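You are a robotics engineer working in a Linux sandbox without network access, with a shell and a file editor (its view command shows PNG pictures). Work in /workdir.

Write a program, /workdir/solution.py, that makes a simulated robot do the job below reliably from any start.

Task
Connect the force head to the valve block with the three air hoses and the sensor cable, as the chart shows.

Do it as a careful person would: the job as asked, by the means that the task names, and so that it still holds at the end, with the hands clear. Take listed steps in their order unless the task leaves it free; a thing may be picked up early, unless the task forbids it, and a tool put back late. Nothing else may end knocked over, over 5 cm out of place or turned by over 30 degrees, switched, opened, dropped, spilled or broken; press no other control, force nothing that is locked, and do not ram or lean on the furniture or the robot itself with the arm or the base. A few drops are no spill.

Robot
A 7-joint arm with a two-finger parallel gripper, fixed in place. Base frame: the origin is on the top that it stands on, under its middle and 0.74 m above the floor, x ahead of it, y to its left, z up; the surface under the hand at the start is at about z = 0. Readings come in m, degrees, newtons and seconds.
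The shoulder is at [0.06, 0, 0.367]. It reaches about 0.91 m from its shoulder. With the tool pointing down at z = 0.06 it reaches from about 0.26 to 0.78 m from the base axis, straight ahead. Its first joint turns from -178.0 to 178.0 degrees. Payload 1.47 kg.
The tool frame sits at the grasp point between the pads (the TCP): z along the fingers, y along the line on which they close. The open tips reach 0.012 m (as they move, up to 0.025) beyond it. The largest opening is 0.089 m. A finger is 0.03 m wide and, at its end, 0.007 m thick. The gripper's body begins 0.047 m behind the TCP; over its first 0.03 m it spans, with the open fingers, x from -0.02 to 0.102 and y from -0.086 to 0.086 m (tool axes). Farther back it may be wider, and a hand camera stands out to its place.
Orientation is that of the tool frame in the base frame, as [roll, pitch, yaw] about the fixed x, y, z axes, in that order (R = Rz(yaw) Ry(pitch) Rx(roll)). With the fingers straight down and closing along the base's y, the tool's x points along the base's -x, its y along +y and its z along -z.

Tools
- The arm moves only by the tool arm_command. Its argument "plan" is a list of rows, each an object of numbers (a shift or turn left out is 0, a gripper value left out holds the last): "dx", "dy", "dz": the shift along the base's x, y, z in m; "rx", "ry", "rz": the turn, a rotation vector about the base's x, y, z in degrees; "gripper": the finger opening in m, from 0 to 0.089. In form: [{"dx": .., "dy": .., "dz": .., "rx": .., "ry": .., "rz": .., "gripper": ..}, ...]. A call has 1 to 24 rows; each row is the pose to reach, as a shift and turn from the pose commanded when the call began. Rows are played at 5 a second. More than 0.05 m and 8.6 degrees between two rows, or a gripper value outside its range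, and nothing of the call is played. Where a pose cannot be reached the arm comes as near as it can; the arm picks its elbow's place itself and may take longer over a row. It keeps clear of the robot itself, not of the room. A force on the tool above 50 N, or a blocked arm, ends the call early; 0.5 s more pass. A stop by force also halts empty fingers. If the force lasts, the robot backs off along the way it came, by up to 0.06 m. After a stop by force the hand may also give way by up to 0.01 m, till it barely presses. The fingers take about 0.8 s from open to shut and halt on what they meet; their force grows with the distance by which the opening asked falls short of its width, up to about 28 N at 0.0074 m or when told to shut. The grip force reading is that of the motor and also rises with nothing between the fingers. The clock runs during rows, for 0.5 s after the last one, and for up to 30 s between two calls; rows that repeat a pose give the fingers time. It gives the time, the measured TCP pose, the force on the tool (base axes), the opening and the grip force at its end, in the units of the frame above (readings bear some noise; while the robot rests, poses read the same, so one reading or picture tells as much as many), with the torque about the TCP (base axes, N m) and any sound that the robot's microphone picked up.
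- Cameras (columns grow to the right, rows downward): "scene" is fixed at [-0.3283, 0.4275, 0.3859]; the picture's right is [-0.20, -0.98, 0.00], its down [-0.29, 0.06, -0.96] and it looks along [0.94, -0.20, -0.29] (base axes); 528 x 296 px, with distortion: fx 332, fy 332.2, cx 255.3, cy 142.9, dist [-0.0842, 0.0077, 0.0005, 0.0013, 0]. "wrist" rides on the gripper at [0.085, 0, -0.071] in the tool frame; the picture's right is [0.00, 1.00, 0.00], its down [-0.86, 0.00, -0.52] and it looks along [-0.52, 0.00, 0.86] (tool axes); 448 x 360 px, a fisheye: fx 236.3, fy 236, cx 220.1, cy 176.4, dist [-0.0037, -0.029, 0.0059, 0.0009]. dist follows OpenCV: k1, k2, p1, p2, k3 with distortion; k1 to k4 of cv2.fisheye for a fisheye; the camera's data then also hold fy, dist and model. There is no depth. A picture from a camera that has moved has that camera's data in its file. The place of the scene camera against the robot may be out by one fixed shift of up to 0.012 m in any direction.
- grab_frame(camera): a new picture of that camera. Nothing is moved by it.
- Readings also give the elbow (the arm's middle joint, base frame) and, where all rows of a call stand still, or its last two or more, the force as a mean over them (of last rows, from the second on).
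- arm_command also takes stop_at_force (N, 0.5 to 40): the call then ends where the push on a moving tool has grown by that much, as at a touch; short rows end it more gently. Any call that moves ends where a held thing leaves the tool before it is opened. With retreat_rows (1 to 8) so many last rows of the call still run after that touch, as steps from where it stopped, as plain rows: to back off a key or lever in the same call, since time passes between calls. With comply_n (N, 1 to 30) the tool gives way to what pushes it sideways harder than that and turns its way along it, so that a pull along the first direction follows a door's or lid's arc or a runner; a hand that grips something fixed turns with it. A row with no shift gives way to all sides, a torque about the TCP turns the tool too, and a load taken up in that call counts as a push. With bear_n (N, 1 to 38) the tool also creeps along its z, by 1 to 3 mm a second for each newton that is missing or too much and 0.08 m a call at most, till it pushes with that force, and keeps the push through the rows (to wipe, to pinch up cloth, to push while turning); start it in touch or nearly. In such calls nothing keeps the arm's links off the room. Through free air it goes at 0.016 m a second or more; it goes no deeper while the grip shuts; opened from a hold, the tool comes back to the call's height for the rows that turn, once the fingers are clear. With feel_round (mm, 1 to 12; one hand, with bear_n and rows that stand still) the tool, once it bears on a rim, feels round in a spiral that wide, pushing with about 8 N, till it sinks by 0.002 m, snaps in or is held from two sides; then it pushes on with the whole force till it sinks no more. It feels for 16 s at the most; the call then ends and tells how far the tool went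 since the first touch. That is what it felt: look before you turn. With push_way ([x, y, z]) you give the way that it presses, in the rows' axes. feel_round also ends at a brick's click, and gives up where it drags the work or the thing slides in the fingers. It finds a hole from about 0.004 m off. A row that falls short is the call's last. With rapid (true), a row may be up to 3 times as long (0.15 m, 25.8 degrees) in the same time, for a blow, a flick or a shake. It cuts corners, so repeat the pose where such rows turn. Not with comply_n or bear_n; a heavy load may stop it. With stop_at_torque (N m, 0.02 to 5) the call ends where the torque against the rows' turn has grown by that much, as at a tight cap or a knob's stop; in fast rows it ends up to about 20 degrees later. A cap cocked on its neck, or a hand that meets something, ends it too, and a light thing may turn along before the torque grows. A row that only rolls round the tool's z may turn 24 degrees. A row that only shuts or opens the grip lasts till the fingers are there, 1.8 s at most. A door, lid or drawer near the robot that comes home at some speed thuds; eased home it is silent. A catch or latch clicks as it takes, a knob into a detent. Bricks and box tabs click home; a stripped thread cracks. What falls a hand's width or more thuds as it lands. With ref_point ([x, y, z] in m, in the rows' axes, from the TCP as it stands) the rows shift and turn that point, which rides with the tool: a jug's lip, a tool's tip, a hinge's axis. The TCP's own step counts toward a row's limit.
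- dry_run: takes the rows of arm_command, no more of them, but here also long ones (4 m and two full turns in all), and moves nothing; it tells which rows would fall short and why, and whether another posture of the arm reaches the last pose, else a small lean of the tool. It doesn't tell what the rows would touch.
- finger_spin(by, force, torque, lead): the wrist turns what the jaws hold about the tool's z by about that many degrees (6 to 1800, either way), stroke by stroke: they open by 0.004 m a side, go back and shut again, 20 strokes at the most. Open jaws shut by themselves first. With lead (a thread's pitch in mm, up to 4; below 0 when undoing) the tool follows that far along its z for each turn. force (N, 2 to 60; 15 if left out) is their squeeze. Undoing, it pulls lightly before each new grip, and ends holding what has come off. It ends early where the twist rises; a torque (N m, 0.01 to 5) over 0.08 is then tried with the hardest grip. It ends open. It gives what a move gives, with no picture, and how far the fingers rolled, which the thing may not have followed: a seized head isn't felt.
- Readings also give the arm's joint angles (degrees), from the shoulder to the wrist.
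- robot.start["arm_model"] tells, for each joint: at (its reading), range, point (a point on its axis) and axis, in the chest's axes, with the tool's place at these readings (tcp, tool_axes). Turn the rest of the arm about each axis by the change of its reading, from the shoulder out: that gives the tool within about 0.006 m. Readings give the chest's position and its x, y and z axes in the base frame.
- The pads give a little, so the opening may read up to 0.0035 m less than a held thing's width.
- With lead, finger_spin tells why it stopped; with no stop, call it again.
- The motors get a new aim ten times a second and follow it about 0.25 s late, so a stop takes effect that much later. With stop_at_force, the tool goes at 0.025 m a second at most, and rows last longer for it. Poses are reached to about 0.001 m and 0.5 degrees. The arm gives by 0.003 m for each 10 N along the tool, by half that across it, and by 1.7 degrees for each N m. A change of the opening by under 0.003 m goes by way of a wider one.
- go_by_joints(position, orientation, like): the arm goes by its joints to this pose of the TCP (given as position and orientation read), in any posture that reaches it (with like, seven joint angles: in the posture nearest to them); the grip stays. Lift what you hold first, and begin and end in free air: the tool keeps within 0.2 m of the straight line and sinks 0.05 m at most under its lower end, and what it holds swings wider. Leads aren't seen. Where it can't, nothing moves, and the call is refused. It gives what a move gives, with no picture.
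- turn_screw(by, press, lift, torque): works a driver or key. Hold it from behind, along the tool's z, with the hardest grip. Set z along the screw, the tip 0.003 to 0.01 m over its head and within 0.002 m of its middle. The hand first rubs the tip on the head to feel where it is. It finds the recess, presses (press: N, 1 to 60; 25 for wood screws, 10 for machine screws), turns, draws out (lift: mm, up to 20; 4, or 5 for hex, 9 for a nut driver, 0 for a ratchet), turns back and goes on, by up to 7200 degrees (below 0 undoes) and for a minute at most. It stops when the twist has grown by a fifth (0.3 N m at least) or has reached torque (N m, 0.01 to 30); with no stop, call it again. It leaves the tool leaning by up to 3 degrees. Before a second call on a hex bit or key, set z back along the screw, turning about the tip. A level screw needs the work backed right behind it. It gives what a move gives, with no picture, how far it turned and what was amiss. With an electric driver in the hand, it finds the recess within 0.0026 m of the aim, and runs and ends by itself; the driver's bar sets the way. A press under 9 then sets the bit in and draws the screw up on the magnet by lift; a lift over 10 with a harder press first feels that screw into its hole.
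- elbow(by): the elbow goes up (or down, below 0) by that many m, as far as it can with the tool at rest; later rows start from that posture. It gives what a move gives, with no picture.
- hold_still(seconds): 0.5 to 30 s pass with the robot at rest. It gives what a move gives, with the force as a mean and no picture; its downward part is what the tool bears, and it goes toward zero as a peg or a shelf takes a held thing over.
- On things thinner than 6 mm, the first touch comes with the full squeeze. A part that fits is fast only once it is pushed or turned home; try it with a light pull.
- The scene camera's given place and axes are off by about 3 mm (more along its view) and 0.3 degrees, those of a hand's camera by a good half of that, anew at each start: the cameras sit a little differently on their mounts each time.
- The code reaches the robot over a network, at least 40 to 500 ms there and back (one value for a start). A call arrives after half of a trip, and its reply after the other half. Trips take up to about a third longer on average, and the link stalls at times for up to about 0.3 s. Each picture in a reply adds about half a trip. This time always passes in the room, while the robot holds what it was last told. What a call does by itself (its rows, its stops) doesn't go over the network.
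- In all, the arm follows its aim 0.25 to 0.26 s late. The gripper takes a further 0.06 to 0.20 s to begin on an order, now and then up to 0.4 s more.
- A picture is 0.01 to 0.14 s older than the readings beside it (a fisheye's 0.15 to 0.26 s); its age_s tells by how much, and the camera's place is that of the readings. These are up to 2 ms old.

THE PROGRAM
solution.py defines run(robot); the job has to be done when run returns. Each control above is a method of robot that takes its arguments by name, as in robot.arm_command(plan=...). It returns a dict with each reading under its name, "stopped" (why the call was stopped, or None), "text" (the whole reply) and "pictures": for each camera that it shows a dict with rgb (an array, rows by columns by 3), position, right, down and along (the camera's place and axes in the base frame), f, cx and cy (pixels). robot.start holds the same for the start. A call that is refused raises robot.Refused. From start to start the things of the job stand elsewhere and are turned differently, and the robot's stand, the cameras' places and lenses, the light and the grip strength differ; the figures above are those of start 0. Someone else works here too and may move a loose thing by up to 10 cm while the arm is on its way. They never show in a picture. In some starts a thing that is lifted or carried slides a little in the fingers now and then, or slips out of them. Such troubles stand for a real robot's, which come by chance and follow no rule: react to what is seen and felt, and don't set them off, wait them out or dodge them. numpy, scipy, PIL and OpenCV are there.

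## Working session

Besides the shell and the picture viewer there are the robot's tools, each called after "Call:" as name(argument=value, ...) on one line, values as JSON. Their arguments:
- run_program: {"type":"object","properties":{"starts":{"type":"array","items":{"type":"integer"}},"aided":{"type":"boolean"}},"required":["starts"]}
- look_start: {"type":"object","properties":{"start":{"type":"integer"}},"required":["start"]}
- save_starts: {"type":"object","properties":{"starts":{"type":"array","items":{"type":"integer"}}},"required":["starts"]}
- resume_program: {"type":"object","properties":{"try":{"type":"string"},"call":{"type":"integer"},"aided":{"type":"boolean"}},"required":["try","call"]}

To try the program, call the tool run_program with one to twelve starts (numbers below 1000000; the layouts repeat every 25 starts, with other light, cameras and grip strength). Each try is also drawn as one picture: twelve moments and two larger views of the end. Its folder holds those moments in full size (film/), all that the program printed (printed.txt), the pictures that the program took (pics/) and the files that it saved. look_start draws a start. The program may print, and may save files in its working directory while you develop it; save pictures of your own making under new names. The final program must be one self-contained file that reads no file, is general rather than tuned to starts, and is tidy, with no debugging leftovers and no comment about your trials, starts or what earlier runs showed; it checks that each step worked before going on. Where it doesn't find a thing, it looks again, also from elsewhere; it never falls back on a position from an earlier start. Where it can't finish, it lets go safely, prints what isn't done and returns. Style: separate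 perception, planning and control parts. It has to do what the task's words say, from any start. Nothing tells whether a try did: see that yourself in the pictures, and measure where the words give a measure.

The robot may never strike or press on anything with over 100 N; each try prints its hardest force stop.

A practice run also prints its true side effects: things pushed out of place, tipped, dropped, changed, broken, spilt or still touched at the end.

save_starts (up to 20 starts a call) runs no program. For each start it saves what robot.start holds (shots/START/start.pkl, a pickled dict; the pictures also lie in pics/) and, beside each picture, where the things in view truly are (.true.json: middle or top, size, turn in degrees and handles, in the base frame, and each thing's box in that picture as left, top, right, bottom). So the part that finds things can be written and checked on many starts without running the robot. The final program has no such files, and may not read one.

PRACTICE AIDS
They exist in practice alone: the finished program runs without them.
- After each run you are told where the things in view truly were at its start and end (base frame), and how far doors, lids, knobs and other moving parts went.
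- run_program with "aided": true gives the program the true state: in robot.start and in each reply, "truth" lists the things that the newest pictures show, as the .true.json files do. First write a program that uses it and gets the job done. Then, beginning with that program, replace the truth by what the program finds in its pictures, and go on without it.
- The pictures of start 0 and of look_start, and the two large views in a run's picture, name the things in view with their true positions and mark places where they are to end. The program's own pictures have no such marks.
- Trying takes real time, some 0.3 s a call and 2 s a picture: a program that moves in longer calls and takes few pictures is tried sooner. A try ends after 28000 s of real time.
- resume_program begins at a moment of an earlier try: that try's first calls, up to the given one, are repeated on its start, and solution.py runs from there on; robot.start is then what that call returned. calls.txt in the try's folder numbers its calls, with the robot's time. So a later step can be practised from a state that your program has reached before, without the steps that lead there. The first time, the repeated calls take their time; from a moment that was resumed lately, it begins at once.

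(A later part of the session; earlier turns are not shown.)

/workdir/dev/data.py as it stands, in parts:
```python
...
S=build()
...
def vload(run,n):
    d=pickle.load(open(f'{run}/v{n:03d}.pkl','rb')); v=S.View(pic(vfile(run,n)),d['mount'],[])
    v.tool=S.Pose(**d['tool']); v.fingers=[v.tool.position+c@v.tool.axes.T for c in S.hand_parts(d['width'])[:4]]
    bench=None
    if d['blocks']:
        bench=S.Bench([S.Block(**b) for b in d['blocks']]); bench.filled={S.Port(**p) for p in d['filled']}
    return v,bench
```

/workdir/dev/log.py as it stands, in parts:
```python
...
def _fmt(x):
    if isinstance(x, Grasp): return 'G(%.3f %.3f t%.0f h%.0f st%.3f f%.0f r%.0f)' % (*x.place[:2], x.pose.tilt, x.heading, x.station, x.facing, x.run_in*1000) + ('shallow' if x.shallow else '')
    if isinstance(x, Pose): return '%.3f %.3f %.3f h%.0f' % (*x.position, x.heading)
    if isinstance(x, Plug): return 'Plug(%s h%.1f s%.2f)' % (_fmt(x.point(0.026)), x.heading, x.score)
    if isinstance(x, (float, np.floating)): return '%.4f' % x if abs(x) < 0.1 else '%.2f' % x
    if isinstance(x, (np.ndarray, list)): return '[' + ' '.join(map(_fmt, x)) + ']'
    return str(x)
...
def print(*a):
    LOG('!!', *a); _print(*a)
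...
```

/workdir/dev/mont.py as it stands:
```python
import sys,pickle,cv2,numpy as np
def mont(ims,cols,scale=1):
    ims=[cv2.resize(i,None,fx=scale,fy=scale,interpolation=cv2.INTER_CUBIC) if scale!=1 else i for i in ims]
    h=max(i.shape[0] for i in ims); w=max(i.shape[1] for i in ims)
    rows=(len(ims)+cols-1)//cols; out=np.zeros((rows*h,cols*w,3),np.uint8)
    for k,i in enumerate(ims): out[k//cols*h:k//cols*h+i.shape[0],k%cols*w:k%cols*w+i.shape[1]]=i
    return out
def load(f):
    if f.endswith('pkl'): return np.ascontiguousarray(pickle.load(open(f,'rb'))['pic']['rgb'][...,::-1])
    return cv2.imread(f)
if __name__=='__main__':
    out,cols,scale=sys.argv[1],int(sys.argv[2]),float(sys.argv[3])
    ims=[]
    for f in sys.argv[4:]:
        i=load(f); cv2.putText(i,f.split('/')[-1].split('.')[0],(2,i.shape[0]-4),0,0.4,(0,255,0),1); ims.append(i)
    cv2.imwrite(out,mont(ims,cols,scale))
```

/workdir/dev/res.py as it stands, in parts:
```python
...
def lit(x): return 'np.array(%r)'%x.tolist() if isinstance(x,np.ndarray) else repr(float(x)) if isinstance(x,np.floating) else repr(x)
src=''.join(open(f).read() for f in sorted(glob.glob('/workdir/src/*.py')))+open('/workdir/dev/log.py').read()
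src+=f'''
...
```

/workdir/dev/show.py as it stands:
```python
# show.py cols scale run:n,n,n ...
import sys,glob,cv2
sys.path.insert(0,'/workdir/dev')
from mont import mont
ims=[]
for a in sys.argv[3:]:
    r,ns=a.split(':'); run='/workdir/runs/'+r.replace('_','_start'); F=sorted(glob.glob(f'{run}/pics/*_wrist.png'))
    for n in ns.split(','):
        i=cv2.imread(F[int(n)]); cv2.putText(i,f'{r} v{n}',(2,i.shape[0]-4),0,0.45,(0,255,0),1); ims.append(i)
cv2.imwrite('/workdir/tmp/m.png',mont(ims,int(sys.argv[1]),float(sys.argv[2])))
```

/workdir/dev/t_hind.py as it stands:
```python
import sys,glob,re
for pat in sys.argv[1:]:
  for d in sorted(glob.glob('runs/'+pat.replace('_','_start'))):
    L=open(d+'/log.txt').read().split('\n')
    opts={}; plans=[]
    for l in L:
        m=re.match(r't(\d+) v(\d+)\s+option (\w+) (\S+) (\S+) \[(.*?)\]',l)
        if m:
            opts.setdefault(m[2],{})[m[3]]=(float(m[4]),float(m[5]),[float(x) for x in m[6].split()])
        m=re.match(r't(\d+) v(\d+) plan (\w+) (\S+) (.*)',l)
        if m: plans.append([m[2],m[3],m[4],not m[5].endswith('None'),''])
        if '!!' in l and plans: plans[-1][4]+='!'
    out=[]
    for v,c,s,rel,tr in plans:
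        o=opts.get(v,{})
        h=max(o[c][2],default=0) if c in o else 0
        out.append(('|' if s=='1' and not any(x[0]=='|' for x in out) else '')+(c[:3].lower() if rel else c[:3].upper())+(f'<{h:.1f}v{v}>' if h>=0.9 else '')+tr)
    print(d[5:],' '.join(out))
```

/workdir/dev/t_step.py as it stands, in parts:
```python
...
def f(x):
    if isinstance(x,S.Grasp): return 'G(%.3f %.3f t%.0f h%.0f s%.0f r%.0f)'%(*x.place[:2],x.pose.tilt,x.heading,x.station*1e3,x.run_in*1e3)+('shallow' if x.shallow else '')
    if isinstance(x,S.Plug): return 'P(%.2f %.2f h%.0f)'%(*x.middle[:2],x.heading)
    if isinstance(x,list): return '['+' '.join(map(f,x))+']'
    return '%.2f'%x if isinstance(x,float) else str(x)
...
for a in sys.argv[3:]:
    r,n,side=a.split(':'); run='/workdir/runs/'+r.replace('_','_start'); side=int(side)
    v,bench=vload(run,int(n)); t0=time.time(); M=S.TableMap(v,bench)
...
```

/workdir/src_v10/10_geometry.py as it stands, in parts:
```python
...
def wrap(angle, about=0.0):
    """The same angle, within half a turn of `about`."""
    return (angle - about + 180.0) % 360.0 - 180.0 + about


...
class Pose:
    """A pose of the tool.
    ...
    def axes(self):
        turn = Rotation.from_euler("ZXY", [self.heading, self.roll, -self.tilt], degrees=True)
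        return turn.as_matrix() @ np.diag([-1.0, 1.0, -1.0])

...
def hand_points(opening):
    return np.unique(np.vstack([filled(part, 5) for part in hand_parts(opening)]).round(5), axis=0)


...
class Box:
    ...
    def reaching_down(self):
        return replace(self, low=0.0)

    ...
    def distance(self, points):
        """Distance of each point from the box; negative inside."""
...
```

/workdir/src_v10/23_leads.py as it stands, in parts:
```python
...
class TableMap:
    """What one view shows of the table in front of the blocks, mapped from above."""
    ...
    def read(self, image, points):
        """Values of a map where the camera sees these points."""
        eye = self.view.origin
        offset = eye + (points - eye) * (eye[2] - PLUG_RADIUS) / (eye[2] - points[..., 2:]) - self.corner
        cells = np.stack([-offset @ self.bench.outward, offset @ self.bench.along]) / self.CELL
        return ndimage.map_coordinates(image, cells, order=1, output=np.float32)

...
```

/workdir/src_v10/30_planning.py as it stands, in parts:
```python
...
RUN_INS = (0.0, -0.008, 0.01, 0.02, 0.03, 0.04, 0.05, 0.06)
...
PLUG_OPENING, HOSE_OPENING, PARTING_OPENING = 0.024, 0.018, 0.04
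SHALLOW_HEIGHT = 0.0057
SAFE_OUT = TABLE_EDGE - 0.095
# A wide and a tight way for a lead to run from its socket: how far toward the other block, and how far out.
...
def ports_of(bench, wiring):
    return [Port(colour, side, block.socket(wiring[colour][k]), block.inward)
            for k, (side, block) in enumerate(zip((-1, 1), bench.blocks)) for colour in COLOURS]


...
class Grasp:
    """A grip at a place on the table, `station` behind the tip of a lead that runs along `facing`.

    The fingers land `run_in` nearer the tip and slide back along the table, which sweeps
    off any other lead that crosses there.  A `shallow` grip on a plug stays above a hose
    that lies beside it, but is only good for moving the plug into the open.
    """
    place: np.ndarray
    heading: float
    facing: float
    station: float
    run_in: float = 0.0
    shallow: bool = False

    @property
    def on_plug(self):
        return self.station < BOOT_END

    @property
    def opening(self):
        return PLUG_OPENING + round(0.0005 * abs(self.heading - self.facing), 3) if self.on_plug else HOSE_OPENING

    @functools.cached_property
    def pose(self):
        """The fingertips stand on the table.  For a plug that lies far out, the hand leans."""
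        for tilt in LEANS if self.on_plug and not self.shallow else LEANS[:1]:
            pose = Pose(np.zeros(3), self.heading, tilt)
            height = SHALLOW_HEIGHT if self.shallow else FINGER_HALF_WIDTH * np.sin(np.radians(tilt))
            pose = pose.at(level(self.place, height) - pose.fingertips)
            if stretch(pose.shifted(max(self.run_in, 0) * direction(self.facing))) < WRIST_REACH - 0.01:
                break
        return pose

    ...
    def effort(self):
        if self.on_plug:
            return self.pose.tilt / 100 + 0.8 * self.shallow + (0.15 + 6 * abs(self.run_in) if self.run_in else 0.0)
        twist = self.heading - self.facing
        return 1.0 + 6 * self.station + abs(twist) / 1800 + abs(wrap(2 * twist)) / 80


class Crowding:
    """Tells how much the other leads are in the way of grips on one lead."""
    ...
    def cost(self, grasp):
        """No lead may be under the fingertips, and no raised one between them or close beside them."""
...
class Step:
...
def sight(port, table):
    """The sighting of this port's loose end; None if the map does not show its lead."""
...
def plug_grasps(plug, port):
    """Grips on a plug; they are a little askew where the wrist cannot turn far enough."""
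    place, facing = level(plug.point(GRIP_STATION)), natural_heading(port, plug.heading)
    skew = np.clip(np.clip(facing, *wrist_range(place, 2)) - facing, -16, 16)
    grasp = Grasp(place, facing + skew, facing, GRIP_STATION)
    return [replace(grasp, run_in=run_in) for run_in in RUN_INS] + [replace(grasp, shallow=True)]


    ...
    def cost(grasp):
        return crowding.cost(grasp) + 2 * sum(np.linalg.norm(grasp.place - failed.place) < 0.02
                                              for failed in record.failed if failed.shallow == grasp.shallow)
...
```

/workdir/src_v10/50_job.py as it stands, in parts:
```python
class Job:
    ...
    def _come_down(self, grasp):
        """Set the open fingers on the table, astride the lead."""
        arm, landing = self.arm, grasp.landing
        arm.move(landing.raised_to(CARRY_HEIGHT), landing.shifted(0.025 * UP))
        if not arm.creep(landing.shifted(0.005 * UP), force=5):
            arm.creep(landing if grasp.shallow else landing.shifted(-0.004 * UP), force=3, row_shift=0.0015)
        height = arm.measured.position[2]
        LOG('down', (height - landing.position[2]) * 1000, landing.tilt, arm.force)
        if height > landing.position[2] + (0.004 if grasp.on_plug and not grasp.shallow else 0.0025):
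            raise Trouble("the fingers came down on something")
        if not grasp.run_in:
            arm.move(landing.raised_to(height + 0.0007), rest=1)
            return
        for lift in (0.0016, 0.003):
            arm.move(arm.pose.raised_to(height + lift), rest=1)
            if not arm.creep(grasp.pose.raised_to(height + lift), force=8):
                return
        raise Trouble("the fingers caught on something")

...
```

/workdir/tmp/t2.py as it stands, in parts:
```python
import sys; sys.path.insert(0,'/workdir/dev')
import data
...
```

```bash
cd /workdir; python dev/t_hind.py '047_*'; grep -E " (plan|option) .* 1 |option|!!|carried|grip" runs/047_start710/log.txt | awk 'NR>25' | cut -c1-210 | head -90
```

```text
047_start710 yel blu bla yel bla YEL RED<1.6v28>! red RED<1.6v34> bla BLA BLU |RED<1.1v50> BLA blu<1.1v58> YEL<1.2v61> blu! blu! blu! blu! blu! blu! blu! blu! blu! blu! blu! blu! blu! blu! blu! blu! blu! blu! blu! blu! blu! blu! blu!!
047_start712 yel YEL<1.5v15>! blu yel YEL RED BLA BLU |YEL RED bla! BLU<1.1v47>! BLA BLU!
047_start713 bla red blu bla<1.2v16> YEL RED<1.0v22> BLU<1.6v26> bla BLA |YEL BLA RED<1.2v45> BLU!
047_start715 red blu RED<1.5v14> yel YEL BLU<1.0v24> BLA |RED BLA YEL<1.2v40> BLU!
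047_start716 yel yel YEL RED BLU BLA |YEL RED BLA BLU!
047_start717 bla red RED<1.5v14> BLA<1.0v18> yel yel yel yel YEL BLU |YEL! BLA<1.1v45> red RED BLU<1.1v56> yel YEL!
047_start718 bla RED BLU yel! yel YEL BLA |bla red RED YEL BLA BLU!
047_start719 yel YEL RED blu BLU BLA |blu<1.5v30> yel yel YEL RED<1.5v42> bla BLA BLU!
047_start720 red bla yel YEL RED BLU BLA |bla YEL RED BLA BLU!
047_start721 yel yel YEL<1.5v15> bla RED BLU BLA |bla YEL RED BLA BLU!
047_start722 RED YEL BLA! BLU<1.6v21> bla bla BLA |bla<1.5v35> bla<1.6v38> RED<1.5v41> yel<1.2v45> YEL BLA BLU!
047_start723 bla RED BLU BLA YEL |yel RED BLA<1.1v34> BLU yel YEL!
t222 v22    option red 1.50 0.80 [0.14 0.0000 0.45] Plug([0.30 0.29 0.0075] h-176.3 s0.57) G(0.311 0.291 t0 h-176 st0.035 f-176 r0)shallow G(0.300 0.309 t0 h-191 st0.035 f-191 r0)
t222 v22    option blue 2.66 0.0000 [0.45 0.45 1.60] Plug([0.22 0.23 0.0075] h-176.2 s0.57) G(0.224 0.229 t0 h-176 st0.035 f-176 r0) None
t222 v22    option black 0.92 0.0000 [0.14 0.45 0.14] Plug([0.19 0.16 0.0075] h-164.1 s0.57) G(0.267 0.183 t0 h-162 st0.101 f-162 r0) G(0.411 0.205 t0 h-177 st0.101 f-177 r0)
t240 v23 grip [0.27 0.18 0.0265] 0.0057
t253 v23 carried True False 0.411 0.205 0.045 h-177 [0.50 0.50 -0.40] 0.0057 False
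t264 v24    option yellow 0.0720 0.0000 [0.0000 0.0000 0.0000] Plug([0.21 0.28 0.0075] h-177.6 s0.49) G(0.221 0.279 t0 h-178 st0.035 f-178 r0) None
t264 v24    option red 1.53 0.80 [0.14 0.0000 0.48] Plug([0.30 0.29 0.0075] h-175.9 s0.56) G(0.311 0.291 t0 h-176 st0.035 f-176 r0)shallow G(0.300 0.309 t0 h-191 st0.035 f-191 r0)
t264 v24    option blue 2.66 0.0000 [0.45 0.45 1.60] Plug([0.22 0.23 0.0075] h-176.1 s0.56) G(0.224 0.229 t0 h-176 st0.035 f-176 r0) None
t264 v24    option black 2.10 0.0000 [0.45 1.50 0.45] Plug([0.34 0.20 0.0075] h-176.9 s0.60) G(0.346 0.201 t0 h-177 st0.035 f-177 r0) None
t286 v26 grip [0.22 0.28 0.0263] 0.0147
t315 v28    option red 1.71 0.0000 [0.0000 1.60] Plug([0.30 0.29 0.0075] h-177.5 s0.54) G(0.312 0.291 t0 h-177 st0.035 f-177 r0) None
t315 v28    option blue 2.21 0.0000 [0.45 1.60] Plug([0.22 0.23 0.0075] h-176.7 s0.55) G(0.224 0.229 t0 h-177 st0.035 f-177 r0) None
t315 v28    option black 1.85 0.20 [1.00 0.45] Plug([0.34 0.20 0.0075] h-176.9 s0.58) G(0.346 0.201 t0 h-177 st0.035 f-177 r-8) None
t334 v30 grip [0.31 0.29 0.0265] 0.0149
t336 v30 !! Trouble with the red lead's plug on the near block: a move was stopped: stopped in row 8: the held thing left the tool; the commanded pose is now the measured one.
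t342 v31    option red 1.69 0.80 [0.0000 0.48] Plug([0.30 0.29 0.0075] h-179.3 s0.53) G(0.307 0.292 t0 h-179 st0.035 f-179 r0)shallow G(0.285 0.279 t0 h-179 st0.035 f-179 r0)
t342 v31    option blue 2.21 0.0000 [0.45 1.60] Plug([0.22 0.23 0.0075] h-175.7 s0.55) G(0.224 0.229 t0 h-176 st0.035 f-176 r0) None
t342 v31    option black 2.35 0.20 [1.50 0.45] Plug([0.34 0.20 0.0075] h-177.6 s0.56) G(0.346 0.200 t0 h-178 st0.035 f-178 r-8) None
t362 v33 grip [0.31 0.29 0.0324] 0.0148
t372 v33 carried True False 0.285 0.279 0.045 h-179 [0.0000 0.30 -0.50] 0.0148 True
t382 v34    option red 1.51 0.0000 [0.0000 1.60] Plug([0.28 0.28 0.0075] h-179.6 s0.54) G(0.287 0.278 t0 h-180 st0.035 f-180 r0) None
t382 v34    option blue 2.21 0.0000 [0.45 1.60] Plug([0.22 0.23 0.0075] h-176.2 s0.54) G(0.224 0.229 t0 h-176 st0.035 f-176 r0) None
t382 v34    option black 1.85 0.20 [1.00 0.45] Plug([0.34 0.20 0.0075] h-176.9 s0.60) G(0.346 0.201 t0 h-177 st0.035 f-177 r-8) None
t401 v36 grip [0.29 0.28 0.0252] 0.0147
t430 v38    option blue 1.66 0.0000 [1.50] Plug([0.22 0.23 0.0075] h-175.7 s0.53) G(0.224 0.229 t0 h-176 st0.035 f-176 r0) None
t430 v38    option black 0.33 0.0000 [0.14] Plug([0.34 0.20 0.0075] h-177.5 s0.59) G(0.444 0.204 t0 h-177 st0.133 f-177 r0) G(0.368 0.283 t0 h-177 st0.133 f-177 r0)
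t446 v39 grip [0.45 0.20 0.0260] 0.0056
t467 v39 carried True False 0.368 0.283 0.045 h-177 [0.70 -0.90 0.20] 0.0056 True
t476 v40    option blue 0.16 0.0000 [0.0000] Plug([0.22 0.23 0.0075] h-175.5 s0.54) G(0.224 0.229 t0 h-176 st0.035 f-176 r0) None
t476 v40    option black 0.15 0.0000 [0.45] Plug([0.26 0.28 0.0075] h-174.0 s0.68) G(0.270 0.278 t0 h-174 st0.035 f-174 r0) None
t496 v42 grip [0.27 0.28 0.0253] 0.0150
t521 v44    option blue 0.37 0.21 [] Plug([0.22 0.23 0.0075] h-175.7 s0.55) G(0.225 0.229 t0 h-176 st0.035 f-176 r10) None
t540 v46 grip [0.22 0.23 0.0260] 0.0148
t589 v50    option yellow 1.86 0.59 [0.0000 1.20 0.0000] Plug([0.72 0.26 0.0075] h0.4 s0.48) G(0.707 0.257 t14 h0 st0.035 f0 r50) None
t589 v50    option red 1.16 0.0000 [1.05 0.0000 0.0000] Plug([0.75 0.33 0.0075] h-0.8 s0.53) G(0.745 0.326 t20 h-1 st0.035 f-1 r0) None
t589 v50    option blue 5.09 0.59 [1.65 1.05 1.60] Plug([0.72 0.24 0.0075] h-22.5 s0.55) G(0.709 0.240 t14 h-22 st0.035 f-22 r50) None
t589 v50    option black 1.73 0.67 [0.45 0.45 0.0000] Plug([0.69 0.22 0.0075] h-23.9 s0.43) G(0.678 0.222 t0 h-24 st0.035 f-24 r60) None
t589 v50    option blue_aside 1.99 0.59 [0.60 0.0000 0.0000] Plug([0.72 0.24 0.0075] h-22.5 s0.55) G(0.709 0.240 t14 h-22 st0.035 f-22 r50) G(0.748 0.192 t7 h-9 st0.035 f-9 r0)
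t589 v50 plan red 1  G(0.745 0.326 t20 h-1 st0.035 f-1 r0) None
t612 v52 grip [0.74 0.33 0.0299] 0.0154
t642 v54    option yellow 1.86 0.59 [1.20 0.0000] Plug([0.72 0.26 0.0075] h-0.1 s0.47) G(0.706 0.257 t14 h-0 st0.035 f-0 r50) None
t642 v54    option blue 3.95 0.50 [1.65 1.60] Plug([0.71 0.24 0.0075] h-22.1 s0.53) G(0.705 0.240 t7 h-22 st0.035 f-22 r40) None
t642 v54    option black 1.12 0.51 [0.45 0.0000] Plug([0.69 0.22 0.0075] h-24.1 s0.46) G(0.680 0.221 t0 h-24 st0.035 f-24 r60) None
t642 v54    option blue_aside 1.90 0.50 [0.60 0.0000] Plug([0.71 0.24 0.0075] h-22.1 s0.53) G(0.705 0.240 t7 h-22 st0.035 f-22 r40) G(0.692 0.303 t0 h-15 st0.035 f-15 r0)
t642 v54 plan black 1  G(0.680 0.221 t0 h-24 st0.035 f-24 r60) None
t667 v56 grip [0.68 0.22 0.0267] 0.0153
t697 v58    option yellow 1.80 0.53 [1.20] Plug([0.72 0.26 0.0075] h-1.8 s0.48) G(0.710 0.263 t14 h-2 st0.035 f-2 r40) None
t697 v58    option blue 1.77 0.52 [1.05] Plug([0.71 0.25 0.0075] h-21.8 s0.59) G(0.700 0.249 t7 h-22 st0.035 f-22 r50) None
t697 v58    option blue_aside 1.32 0.52 [0.0000] Plug([0.71 0.25 0.0075] h-21.8 s0.59) G(0.700 0.249 t7 h-22 st0.035 f-22 r50) G(0.731 0.200 t0 h-15 st0.035 f-15 r0)
t697 v58 plan blue 1 aside G(0.700 0.249 t7 h-22 st0.035 f-22 r50) G(0.731 0.200 t0 h-15 st0.035 f-15 r0)
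t718 v60 grip [0.70 0.25 0.0279] 0.0157
t729 v60 carried True False 0.731 0.200 0.045 h-15 [0.20 0.10 -0.90] 0.0157 True
t738 v61    option yellow 1.67 0.40 [1.20] Plug([0.74 0.23 0.0075] h2.2 s0.51) G(0.728 0.228 t14 h2 st0.035 f2 r30) None
t738 v61    option blue 2.31 0.46 [1.65] Plug([0.73 0.20 0.0075] h-22.0 s0.55) G(0.722 0.207 t7 h-22 st0.035 f-22 r40) None
t738 v61    option blue_aside 2.26 0.46 [0.60] Plug([0.73 0.20 0.0075] h-22.0 s0.55) G(0.722 0.207 t7 h-22 st0.035 f-22 r40) G(0.709 0.275 t7 h-12 st0.035 f-12 r0)
t738 v61 plan yellow 1  G(0.728 0.228 t14 h2 st0.035 f2 r30) None
t760 v63 grip [0.72 0.23 0.0289] 0.0148
t790 v65    option blue 1.70 6.72 [] Plug([0.65 0.17 0.0075] h-29.4 s0.48) G(0.510 0.278 t0 h-61 st0.205 f-50 r0) G(0.547 0.288 t0 h-17 st0.205 f-6 r0)
t790 v65 plan blue 1  G(0.510 0.278 t0 h-61 st0.205 f-50 r0) G(0.547 0.288 t0 h-17 st0.205 f-6 r0)
t807 v67 grip [0.52 0.28 0.0261] 0.0098
t807 v67 !! Trouble with the blue lead's plug on the far block: the fingers did not close on it alone.
t813 v68    option blue 2.00 4.45 [] Plug([0.65 0.16 0.0075] h-42.5 s0.49) G(0.598 0.203 t0 h-53 st0.093 f-42 r0) G(0.669 0.242 t0 h-23 st0.093 f-12 r0)
t813 v68 plan blue 1  G(0.598 0.203 t0 h-53 st0.093 f-42 r0) G(0.669 0.242 t0 h-23 st0.093 f-12 r0)
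t829 v70 grip [0.60 0.21 0.0254] 0.0047
t832 v70 carried True True 0.604 0.206 0.068 h-43 [0.60 -1.20 -3.30] 0.0047 True
t834 v70 carried False True 0.604 0.206 0.077 h-44 [1.40 -2.80 -7.50] 0.0047 True
t834 v70 !! Trouble with the blue lead's plug on the far block: the lead caught on something.
t844 v71    option blue 2.30 8.14 [] Plug([0.64 0.15 0.0075] h-50.5 s0.51) G(0.513 0.280 t0 h-30 st0.205 f-41 r0) G(0.536 0.309 t0 h8 st0.205 f-3 r0)
t844 v71 plan blue 1  G(0.513 0.280 t0 h-30 st0.205 f-41 r0) G(0.536 0.309 t0 h8 st0.205 f-3 r0)
t859 v73 !! Trouble with the blue lead's plug on the far block: the fingers came down on something.
t866 v74    option blue 2.60 7.64 [] Plug([0.64 0.15 0.0075] h-49.4 s0.51) G(0.459 0.307 t0 h-1 st0.269 f-1 r0) G(0.493 0.268 t0 h-6 st0.269 f-6 r0)
t866 v74 plan blue 1  G(0.459 0.307 t0 h-1 st0.269 f-1 r0) G(0.493 0.268 t0 h-6 st0.269 f-6 r0)
t872 v75 !! Trouble with the blue lead's plug on the far block: it cannot be taken where it was seen.
t878 v76    option blue 2.90 9.44 [] Plug([0.64 0.15 0.0075] h-50.2 s0.49) G(0.514 0.280 t0 h-34 st0.205 f-45 r0) G(0.536 0.309 t0 h8 st0.205 f-3 r0)
t878 v76 plan blue 1  G(0.514 0.280 t0 h-34 st0.205 f-45 r0) G(0.536 0.309 t0 h8 st0.205 f-3 r0)
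t896 v78 grip [0.53 0.28 0.0255] 0.0100
t896 v78 !! Trouble with the blue lead's plug on the far block: the fingers did not close on it alone.
t903 v79    option blue 3.20 9.64 [] Plug([0.64 0.15 0.0075] h-50.4 s0.49) G(0.497 0.295 t0 h-46 st0.229 f-35 r0) G(0.524 0.281 t0 h-20 st0.229 f-9 r0)
t903 v79 plan blue 1  G(0.497 0.295 t0 h-46 st0.229 f-35 r0) G(0.524 0.281 t0 h-20 st0.229 f-9 r0)
t915 v80 !! Trouble with the blue lead's plug on the far block: the fingers came down on something.
t922 v81    option blue 3.50 10.92 [] Plug([0.64 0.15 0.0075] h-49.8 s0.50) G(0.496 0.295 t0 h-43 st0.229 f-32 r0) G(0.524 0.281 t0 h-20 st0.229 f-9 r0)
t922 v81 plan blue 1  G(0.496 0.295 t0 h-43 st0.229 f-32 r0) G(0.524 0.281 t0 h-20 st0.229 f-9 r0)
t936 v83 !! Trouble with the blue lead's plug on the far block: the fingers came down on something.
t994 v89    option blue 1.70 6.03 [] Plug([0.64 0.15 0.0075] h-50.4 s0.48) G(0.515 0.280 t0 h-33 st0.205 f-44 r0) G(0.536 0.309 t0 h8 st0.205 f-3 r0)
t994 v89 plan blue 1  G(0.515 0.280 t0 h-33 st0.205 f-44 r0) G(0.536 0.309 t0 h8 st0.205 f-3 r0)
t1008 v91 !! Trouble with the blue lead's plug on the far block: the fingers came down on something.
t1015 v92    option blue 2.00 7.19 [] Plug([0.64 0.15 0.0075] h-49.3 s0.48) G(0.459 0.309 t0 h0 st0.269 f-11 r0) G(0.493 0.268 t0 h5 st0.269 f-6 r0)
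t1015 v92 plan blue 1  G(0.459 0.309 t0 h0 st0.269 f-11 r0) G(0.493 0.268 t0 h5 st0.269 f-6 r0)
t1021 v93 !! Trouble with the blue lead's plug on the far block: it cannot be taken where it was seen.
t1026 v94    option blue 2.30 7.82 [] Plug([0.64 0.15 0.0075] h-49.9 s0.49) G(0.515 0.280 t0 h-32 st0.205 f-43 r0) G(0.536 0.309 t0 h8 st0.205 f-3 r0)
```

```bash
cd /workdir && python dev/show.py 3 1.0 047_710:48,50,54,58,61,65,68,71,76
```

```text
(no output)
```

View /workdir/tmp/m.png

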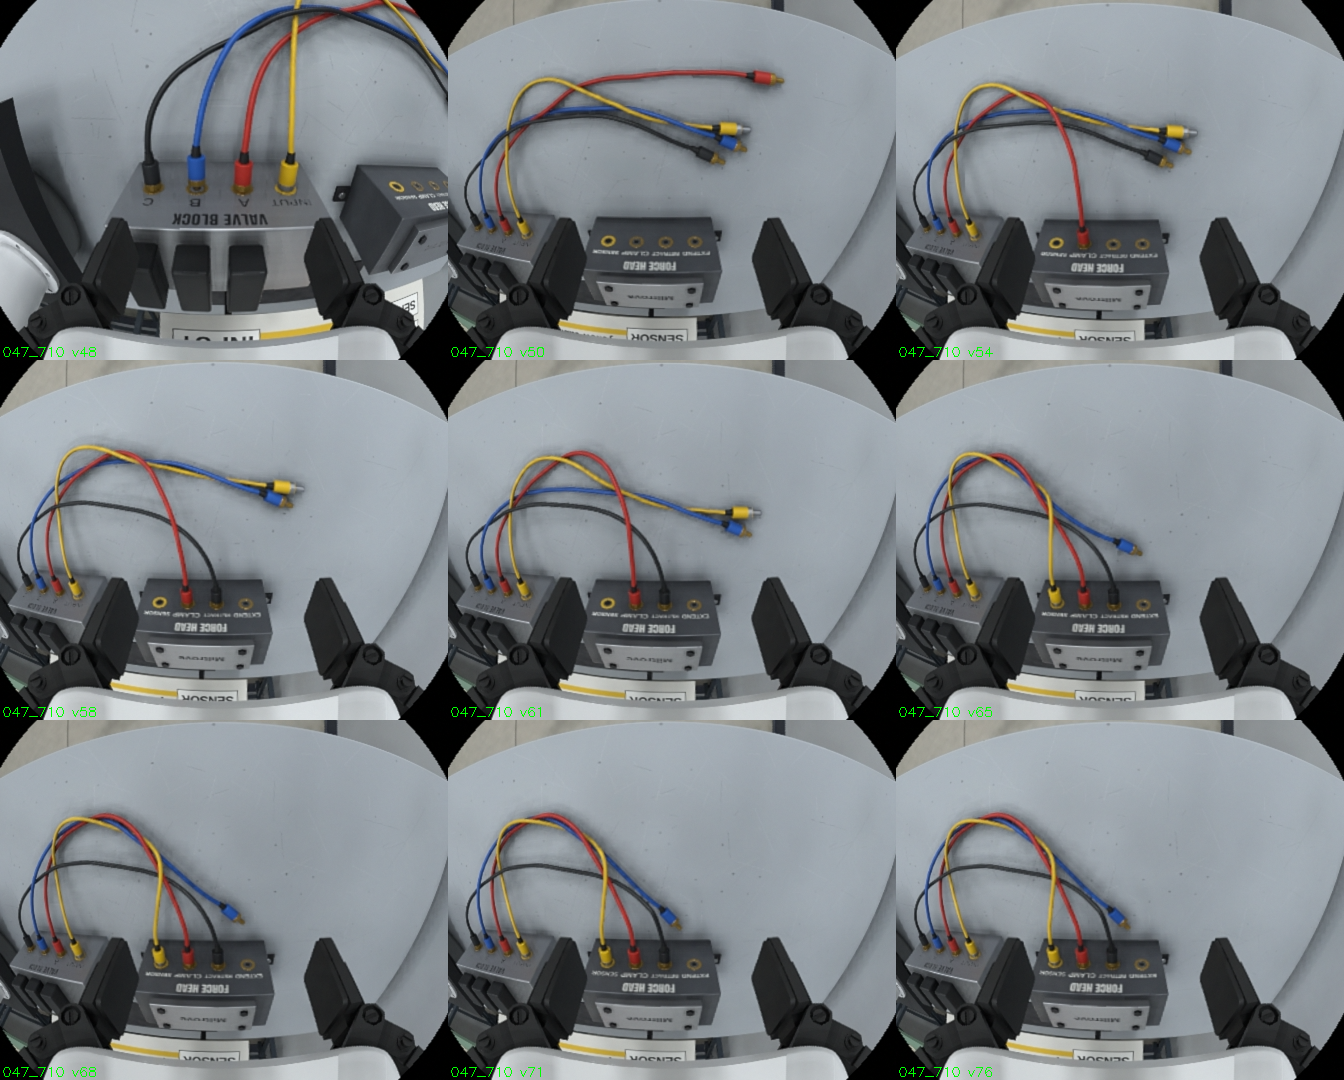

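```bash
cd /workdir && grep -E "plan blue 1|plan yellow 1|plan red 1|plan black 1" runs/035_start614/log.txt | head -14 | cut -c1-170; grep "option blue" runs/035_start614/log.txt | tail -24 | cut -c1-110 | awk 'NR%3==1'; for r in 020 022 024 031; do grep -l "Not done" runs/${r}_*/printed.txt; done; grep -h "Not done" runs/0{20,22,24,31}_*/printed.txt
```

```text
t492 v42 plan red 1 G(0.451 0.395 t0 h-130 st0.251 f50 r0) G(0.569 0.228 t0 h-192 st0.251 f-12 r0)
t547 v45 plan red 1 G(0.649 0.308 t0 h-102 st0.077 f78 r0) G(0.685 0.298 t0 h-204 st0.077 f-24 r0)
t585 v47 plan red 1 G(0.724 0.281 t7 h-20 st0.035 f-20 r0) None
t635 v51 plan black 1 G(0.650 0.376 t0 h19 st0.035 f19 r0) None
t683 v55 plan blue 1 G(0.714 0.213 t7 h-23 st0.035 f-23 r50) None
t718 v60 plan yellow 1 G(0.663 0.263 t0 h-21 st0.035 f-21 r50) None
t765 v64 plan blue 1 G(0.498 0.269 t0 h-65 st0.213 f-54 r0) G(0.536 0.281 t0 h-23 st0.213 f-12 r0)
t800 v67 plan blue 1 G(0.515 0.275 t0 h-44 st0.205 f-44 r0) G(0.550 0.284 t0 h-3 st0.205 f-3 r0)
t837 v70 plan blue 1 G(0.464 0.287 t0 h-3 st0.269 f8 r0) G(0.519 0.218 t0 h-17 st0.269 f-6 r0)
t855 v72 plan blue 1 G(0.580 0.188 t0 h-82 st0.085 f-71 r0) G(0.692 0.213 t0 h-20 st0.085 f-9 r0)
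t883 v75 plan blue 1 G(0.488 0.290 t0 h-8 st0.245 f3 r0) G(0.535 0.227 t0 h-20 st0.245 f-9 r0)
t900 v77 plan blue 1 G(0.487 0.290 t0 h2 st0.245 f2 r0) G(0.535 0.227 t0 h-9 st0.245 f-9 r0)
t920 v79 plan blue 1 G(0.541 0.286 t0 h-42 st0.189 f-31 r0) G(0.545 0.318 t0 h-14 st0.189 f-3 r0)
t956 v86 plan blue 1 G(0.567 0.272 t0 h-57 st0.165 f-68 r0) G(0.593 0.266 t0 h2 st0.165 f-9 r0)
t718 v60    option blue 2.43 0.33 [1.60] Plug([0.67 0.23 0.0075] h-39.3 s0.60) G(0.662 0.240 t0 h-39 st0.035 f
t837 v70    option blue 1.50 7.05 [] Plug([0.60 0.13 0.0075] h-74.3 s0.40) G(0.464 0.287 t0 h-3 st0.269 f8 r0)
t900 v77    option blue 2.90 6.19 [] Plug([0.59 0.13 0.0075] h-79.3 s0.20) G(0.487 0.290 t0 h2 st0.245 f2 r0) 
t975 v89    option blue 2.00 7.47 [] Plug([0.58 0.14 0.0075] h-82.2 s0.36) G(0.579 0.188 t0 h-83 st0.077 f-83 
t1037 v98    option blue 2.90 9.59 [] Plug([0.59 0.14 0.0075] h-79.3 s0.43) G(0.534 0.295 t0 h-27 st0.197 f-16
t1110 v105    option blue 3.80 6.89 [] Plug([0.60 0.14 0.0075] h-72.4 s0.44) G(0.490 0.294 t0 h2 st0.237 f2 r0
t1172 v113    option blue 2.30 6.27 [] Plug([0.60 0.14 0.0075] h-73.6 s0.41) G(0.531 0.296 t0 h-28 st0.197 f-1
t1230 v121    option blue 3.20 9.76 [] Plug([0.58 0.14 0.0075] h-84.1 s0.10) G(0.537 0.296 t0 h-25 st0.197 f-1
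runs/020_start313/printed.txt
runs/024_start508/printed.txt
runs/031_start602/printed.txt
Not done: the black lead's plug on the near block; the red lead's plug on the far block; the black lead's plug on the far block
Not done: the yellow lead's plug on the near block
Not done: the black lead's plug on the near block; the black lead's plug on the far block
```

```bash
cd /workdir && python dev/show.py 3 1.0 035_614:55,60,64,70,75,89 047_710:65,69,70
```

```text
(no output)
```

View /workdir/tmp/m.png

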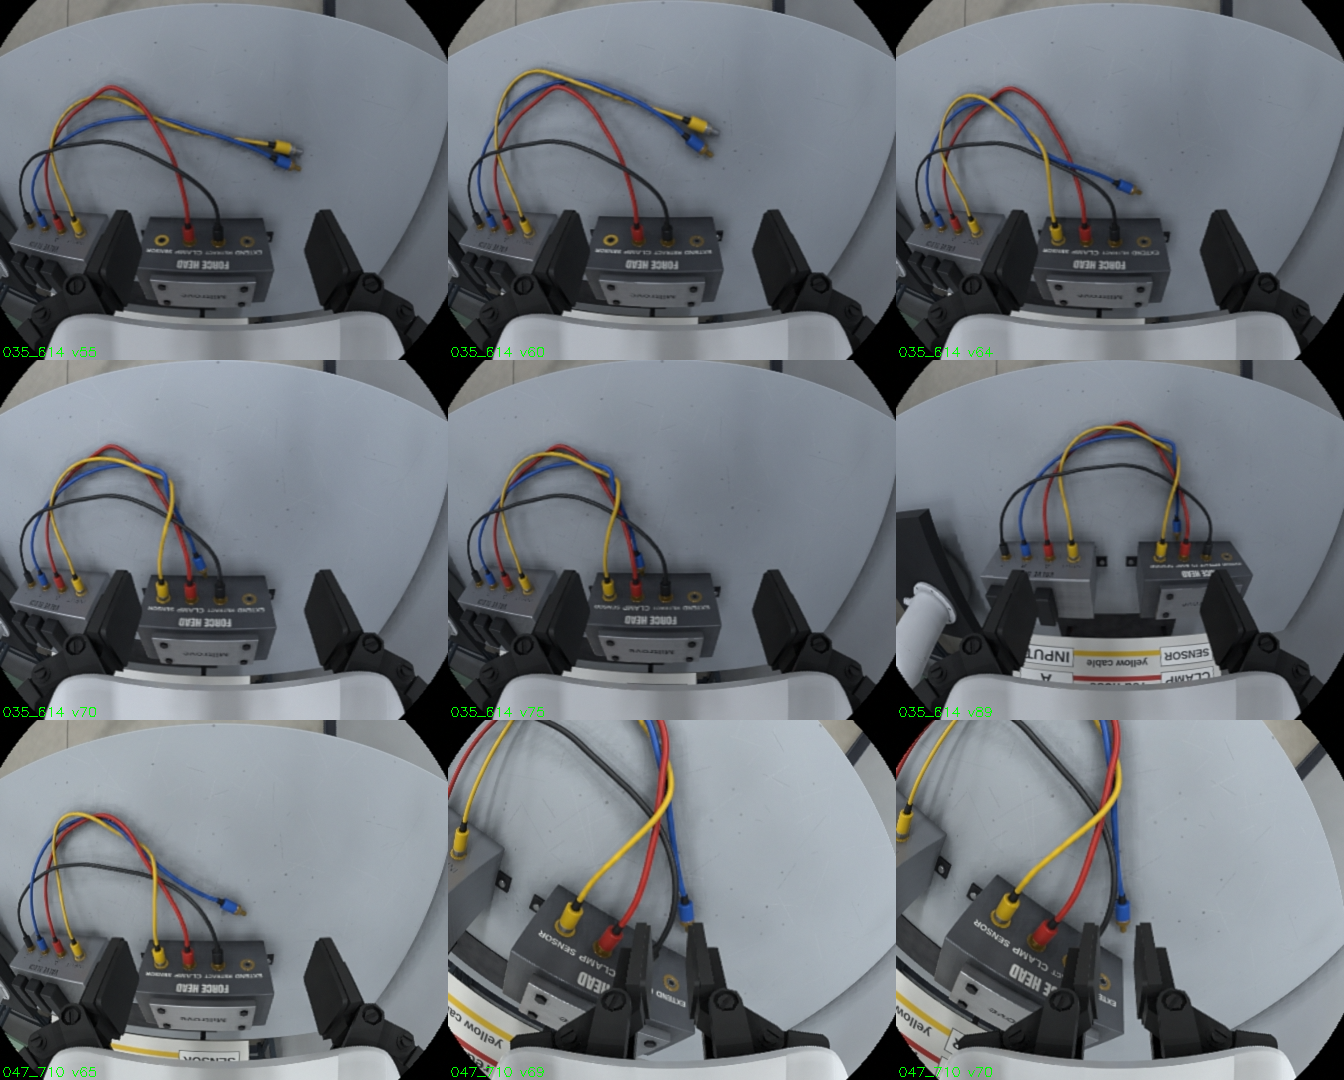

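```bash
cd /workdir && python - <<'E'
p='src/30_planning.py'; s=open(p).read()
def rep(old,new):
    global s
    assert s.count(old)==1,old; s=s.replace(old,new)
rep('''SHALLOW_HEIGHT = 0.0057
''','''SHALLOW_HEIGHT, SHALLOW_ROLL = 0.0057, 17.0
''')
rep('''    off any other lead that crosses there.  A `shallow` grip on a plug stays above a hose
    that lies beside it, but is only good for moving the plug into the open.
''','''    off any other lead that crosses there.  A `shallow` grip on a plug stays above a hose
    that lies beside it and lets the hand `roll` away from a block, but is only good for
    moving the plug into the open.
''')
rep('''    shallow: bool = False

    @property
    def on_plug''','''    shallow: bool = False
    roll: float = 0.0

    @property
    def on_plug''')
rep('''            pose = Pose(np.zeros(3), self.heading, tilt)
            height = SHALLOW''','''            pose = Pose(np.zeros(3), self.heading, tilt, self.roll)
            height = SHALLOW''')
rep('''            return self.pose.tilt / 100 + 0.8 * self.shallow + (0.15 + 6 * abs(self.run_in) if self.run_in else 0.0)
''','''            return (self.pose.tilt / 100 + 0.8 * self.shallow + abs(self.roll) / 15
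                    + (0.15 + 6 * abs(self.run_in) if self.run_in else 0.0))
''')
rep('''    return [replace(grasp, run_in=run_in) for run_in in RUN_INS] + [replace(grasp, shallow=True)]
''','''    firm = [replace(grasp, run_in=run_in) for run_in in RUN_INS]
    roll = np.copysign(SHALLOW_ROLL, wrap(port.inward - facing))
    return firm + [replace(grasp, shallow=True)] + [replace(grasp, shallow=True, roll=roll) for grasp in firm[:5]]
''')
open(p,'w').write(s)
p='src/50_job.py'; s=open(p).read()
rep('''        for lift in (0.0016, 0.003):
''','''        for lift in (0.0007 if grasp.shallow else 0.0016, 0.003):
''')
open(p,'w').write(s)
p='dev/log.py'; s=open(p).read()
rep("+ ('shallow' if x.shallow else '')","+ ('shallow' if x.shallow else '') + ('R' if x.roll else '')")
open(p,'w').write(s)
p='dev/t_step.py'; s=open(p).read()
rep("+('shallow' if x.shallow else '')","+('shallow' if x.shallow else '')+('R' if x.roll else '')")
open(p,'w').write(s)
E
cat > tmp/t3.py <<'E'
import sys; sys.path.insert(0,'/workdir/dev')
from data import *
W={'yellow':[0,3],'red':[1,2],'blue':[2,0],'black':[3,1]}
from dataclasses import replace
for run,n in (('047_start710',65),('047_start710',68),('047_start710',71),('035_start614',64),('035_start614',67)):
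    v,bench=vload('/workdir/runs/'+run,n); M=S.TableMap(v,bench)
    port=[p for p in S.ports_of(bench,W) if p.side==1 and p.colour=='blue'][0]
    s=S.sight(port,M); cr=S.Crowding(M,'blue'); print(run,n,s.end.plug.middle,s.end.plug.heading)
    for g in S.plug_grasps(s.end.plug,port):
        if g.roll:
          for roll in (17,22,28):
            g=replace(g,roll=np.copysign(roll,g.roll))
            def cl(pose):
                P=S.hand_points(g.opening)@pose.axes.T+pose.position
                return min(b.reaching_down().distance(P).min() for b in bench.obstacles)*1e3
            print('   run_in %.0f roll %.0f clear %.1f %.1f cost %.2f'%(g.run_in*1e3,g.roll,cl(g.pose),cl(g.landing),cr.cost(g)),end=' |')
          print()
E
python tmp/t3.py
```

```text
047_start710 65 [0.6463 0.1741 0.0075] -29.412306701954435
   run_in 0 roll -17 clear 2.2 2.2 cost 5.19 |   run_in 0 roll -22 clear 5.9 5.9 cost 5.52 |   run_in 0 roll -28 clear 10.0 10.0 cost 5.92 |
   run_in -8 roll -17 clear 2.2 2.9 cost 6.38 |   run_in -8 roll -22 clear 5.9 7.2 cost 6.71 |   run_in -8 roll -28 clear 10.0 11.8 cost 7.11 |
   run_in 10 roll -17 clear 2.2 3.0 cost 3.55 |   run_in 10 roll -22 clear 5.9 7.0 cost 3.89 |   run_in 10 roll -28 clear 10.0 10.5 cost 4.29 |
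   run_in 20 roll -17 clear 2.2 1.9 cost 3.25 |   run_in 20 roll -22 clear 5.9 5.8 cost 3.59 |   run_in 20 roll -28 clear 10.0 9.9 cost 3.99 |
   run_in 30 roll -17 clear 2.2 2.2 cost 3.35 |   run_in 30 roll -22 clear 5.9 5.9 cost 3.68 |   run_in 30 roll -28 clear 10.0 10.0 cost 4.08 |
047_start710 68 [0.647  0.1637 0.0075] -42.45007159870664
   run_in 0 roll -17 clear -2.0 -2.0 cost 5.04 |   run_in 0 roll -22 clear 0.1 0.1 cost 5.37 |   run_in 0 roll -28 clear 2.4 2.4 cost 5.77 |
   run_in -8 roll -17 clear -2.0 -2.3 cost 6.76 |   run_in -8 roll -22 clear 0.1 0.7 cost 7.10 |   run_in -8 roll -28 clear 2.4 3.2 cost 7.50 |
   run_in 10 roll -17 clear -2.0 -2.0 cost 4.40 |   run_in 10 roll -22 clear 0.1 -0.0 cost 4.74 |   run_in 10 roll -28 clear 2.4 1.1 cost 5.14 |
   run_in 20 roll -17 clear -2.0 -1.7 cost 3.36 |   run_in 20 roll -22 clear 0.1 -0.0 cost 3.70 |   run_in 20 roll -28 clear 2.4 0.6 cost 4.10 |
   run_in 30 roll -17 clear -2.0 -6.0 cost 3.12 |   run_in 30 roll -22 clear 0.1 -0.7 cost 3.45 |   run_in 30 roll -28 clear 2.4 2.4 cost 3.85 |
047_start710 71 [0.6353 0.1562 0.0075] -50.45144436260006
   run_in 0 roll -17 clear -7.7 -7.7 cost 4.39 |   run_in 0 roll -22 clear -7.5 -7.5 cost 4.72 |   run_in 0 roll -28 clear -7.6 -7.6 cost 5.12 |
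   run_in -8 roll -17 clear -7.7 -2.0 cost 4.58 |   run_in -8 roll -22 clear -7.5 -1.9 cost 4.91 |   run_in -8 roll -28 clear -7.6 -1.8 cost 5.31 |
   run_in 10 roll -17 clear -7.7 -9.0 cost 4.62 |   run_in 10 roll -22 clear -7.5 -8.9 cost 4.95 |   run_in 10 roll -28 clear -7.6 -8.9 cost 5.35 |
   run_in 20 roll -17 clear -7.7 -8.9 cost 4.69 |   run_in 20 roll -22 clear -7.5 -9.0 cost 5.02 |   run_in 20 roll -28 clear -7.6 -8.7 cost 5.42 |
   run_in 30 roll -17 clear -7.7 -13.9 cost 3.50 |   run_in 30 roll -22 clear -7.5 -9.3 cost 3.83 |   run_in 30 roll -28 clear -7.6 -7.6 cost 4.23 |
035_start614 64 [0.6428 0.1699 0.0075] -27.381215868346544
   run_in 0 roll -17 clear 1.6 1.6 cost 4.79 |   run_in 0 roll -22 clear 4.0 4.0 cost 5.13 |   run_in 0 roll -28 clear 6.5 6.5 cost 5.53 |
   run_in -8 roll -17 clear 1.6 -0.3 cost 4.94 |   run_in -8 roll -22 clear 4.0 4.1 cost 5.28 |   run_in -8 roll -28 clear 6.5 7.1 cost 5.68 |
   run_in 10 roll -17 clear 1.6 -1.7 cost 4.91 |   run_in 10 roll -22 clear 4.0 2.7 cost 5.24 |   run_in 10 roll -28 clear 6.5 5.8 cost 5.64 |
   run_in 20 roll -17 clear 1.6 0.6 cost 3.48 |   run_in 20 roll -22 clear 4.0 4.1 cost 3.82 |   run_in 20 roll -28 clear 6.5 5.6 cost 4.22 |
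   run_in 30 roll -17 clear 1.6 1.0 cost 3.53 |   run_in 30 roll -22 clear 4.0 4.0 cost 3.86 |   run_in 30 roll -28 clear 6.5 6.5 cost 4.26 |
035_start614 67 [0.6263 0.1431 0.0075] -51.025434731980624
   run_in 0 roll -17 clear -8.8 -8.8 cost 5.50 |   run_in 0 roll -22 clear -8.8 -8.8 cost 5.83 |   run_in 0 roll -28 clear -8.8 -8.8 cost 6.23 |
   run_in -8 roll -17 clear -8.8 -6.2 cost 6.53 |   run_in -8 roll -22 clear -8.8 -6.1 cost 6.86 |   run_in -8 roll -28 clear -8.8 -6.2 cost 7.26 |
   run_in 10 roll -17 clear -8.8 -11.8 cost 4.18 |   run_in 10 roll -22 clear -8.8 -8.9 cost 4.51 |   run_in 10 roll -28 clear -8.8 -9.0 cost 4.91 |
   run_in 20 roll -17 clear -8.8 -19.6 cost 3.38 |   run_in 20 roll -22 clear -8.8 -15.0 cost 3.71 |   run_in 20 roll -28 clear -8.8 -9.3 cost 4.11 |
   run_in 30 roll -17 clear -8.8 -24.3 cost 2.45 |   run_in 30 roll -22 clear -8.8 -20.0 cost 2.79 |   run_in 30 roll -28 clear -8.8 -16.4 cost 3.19 |
```

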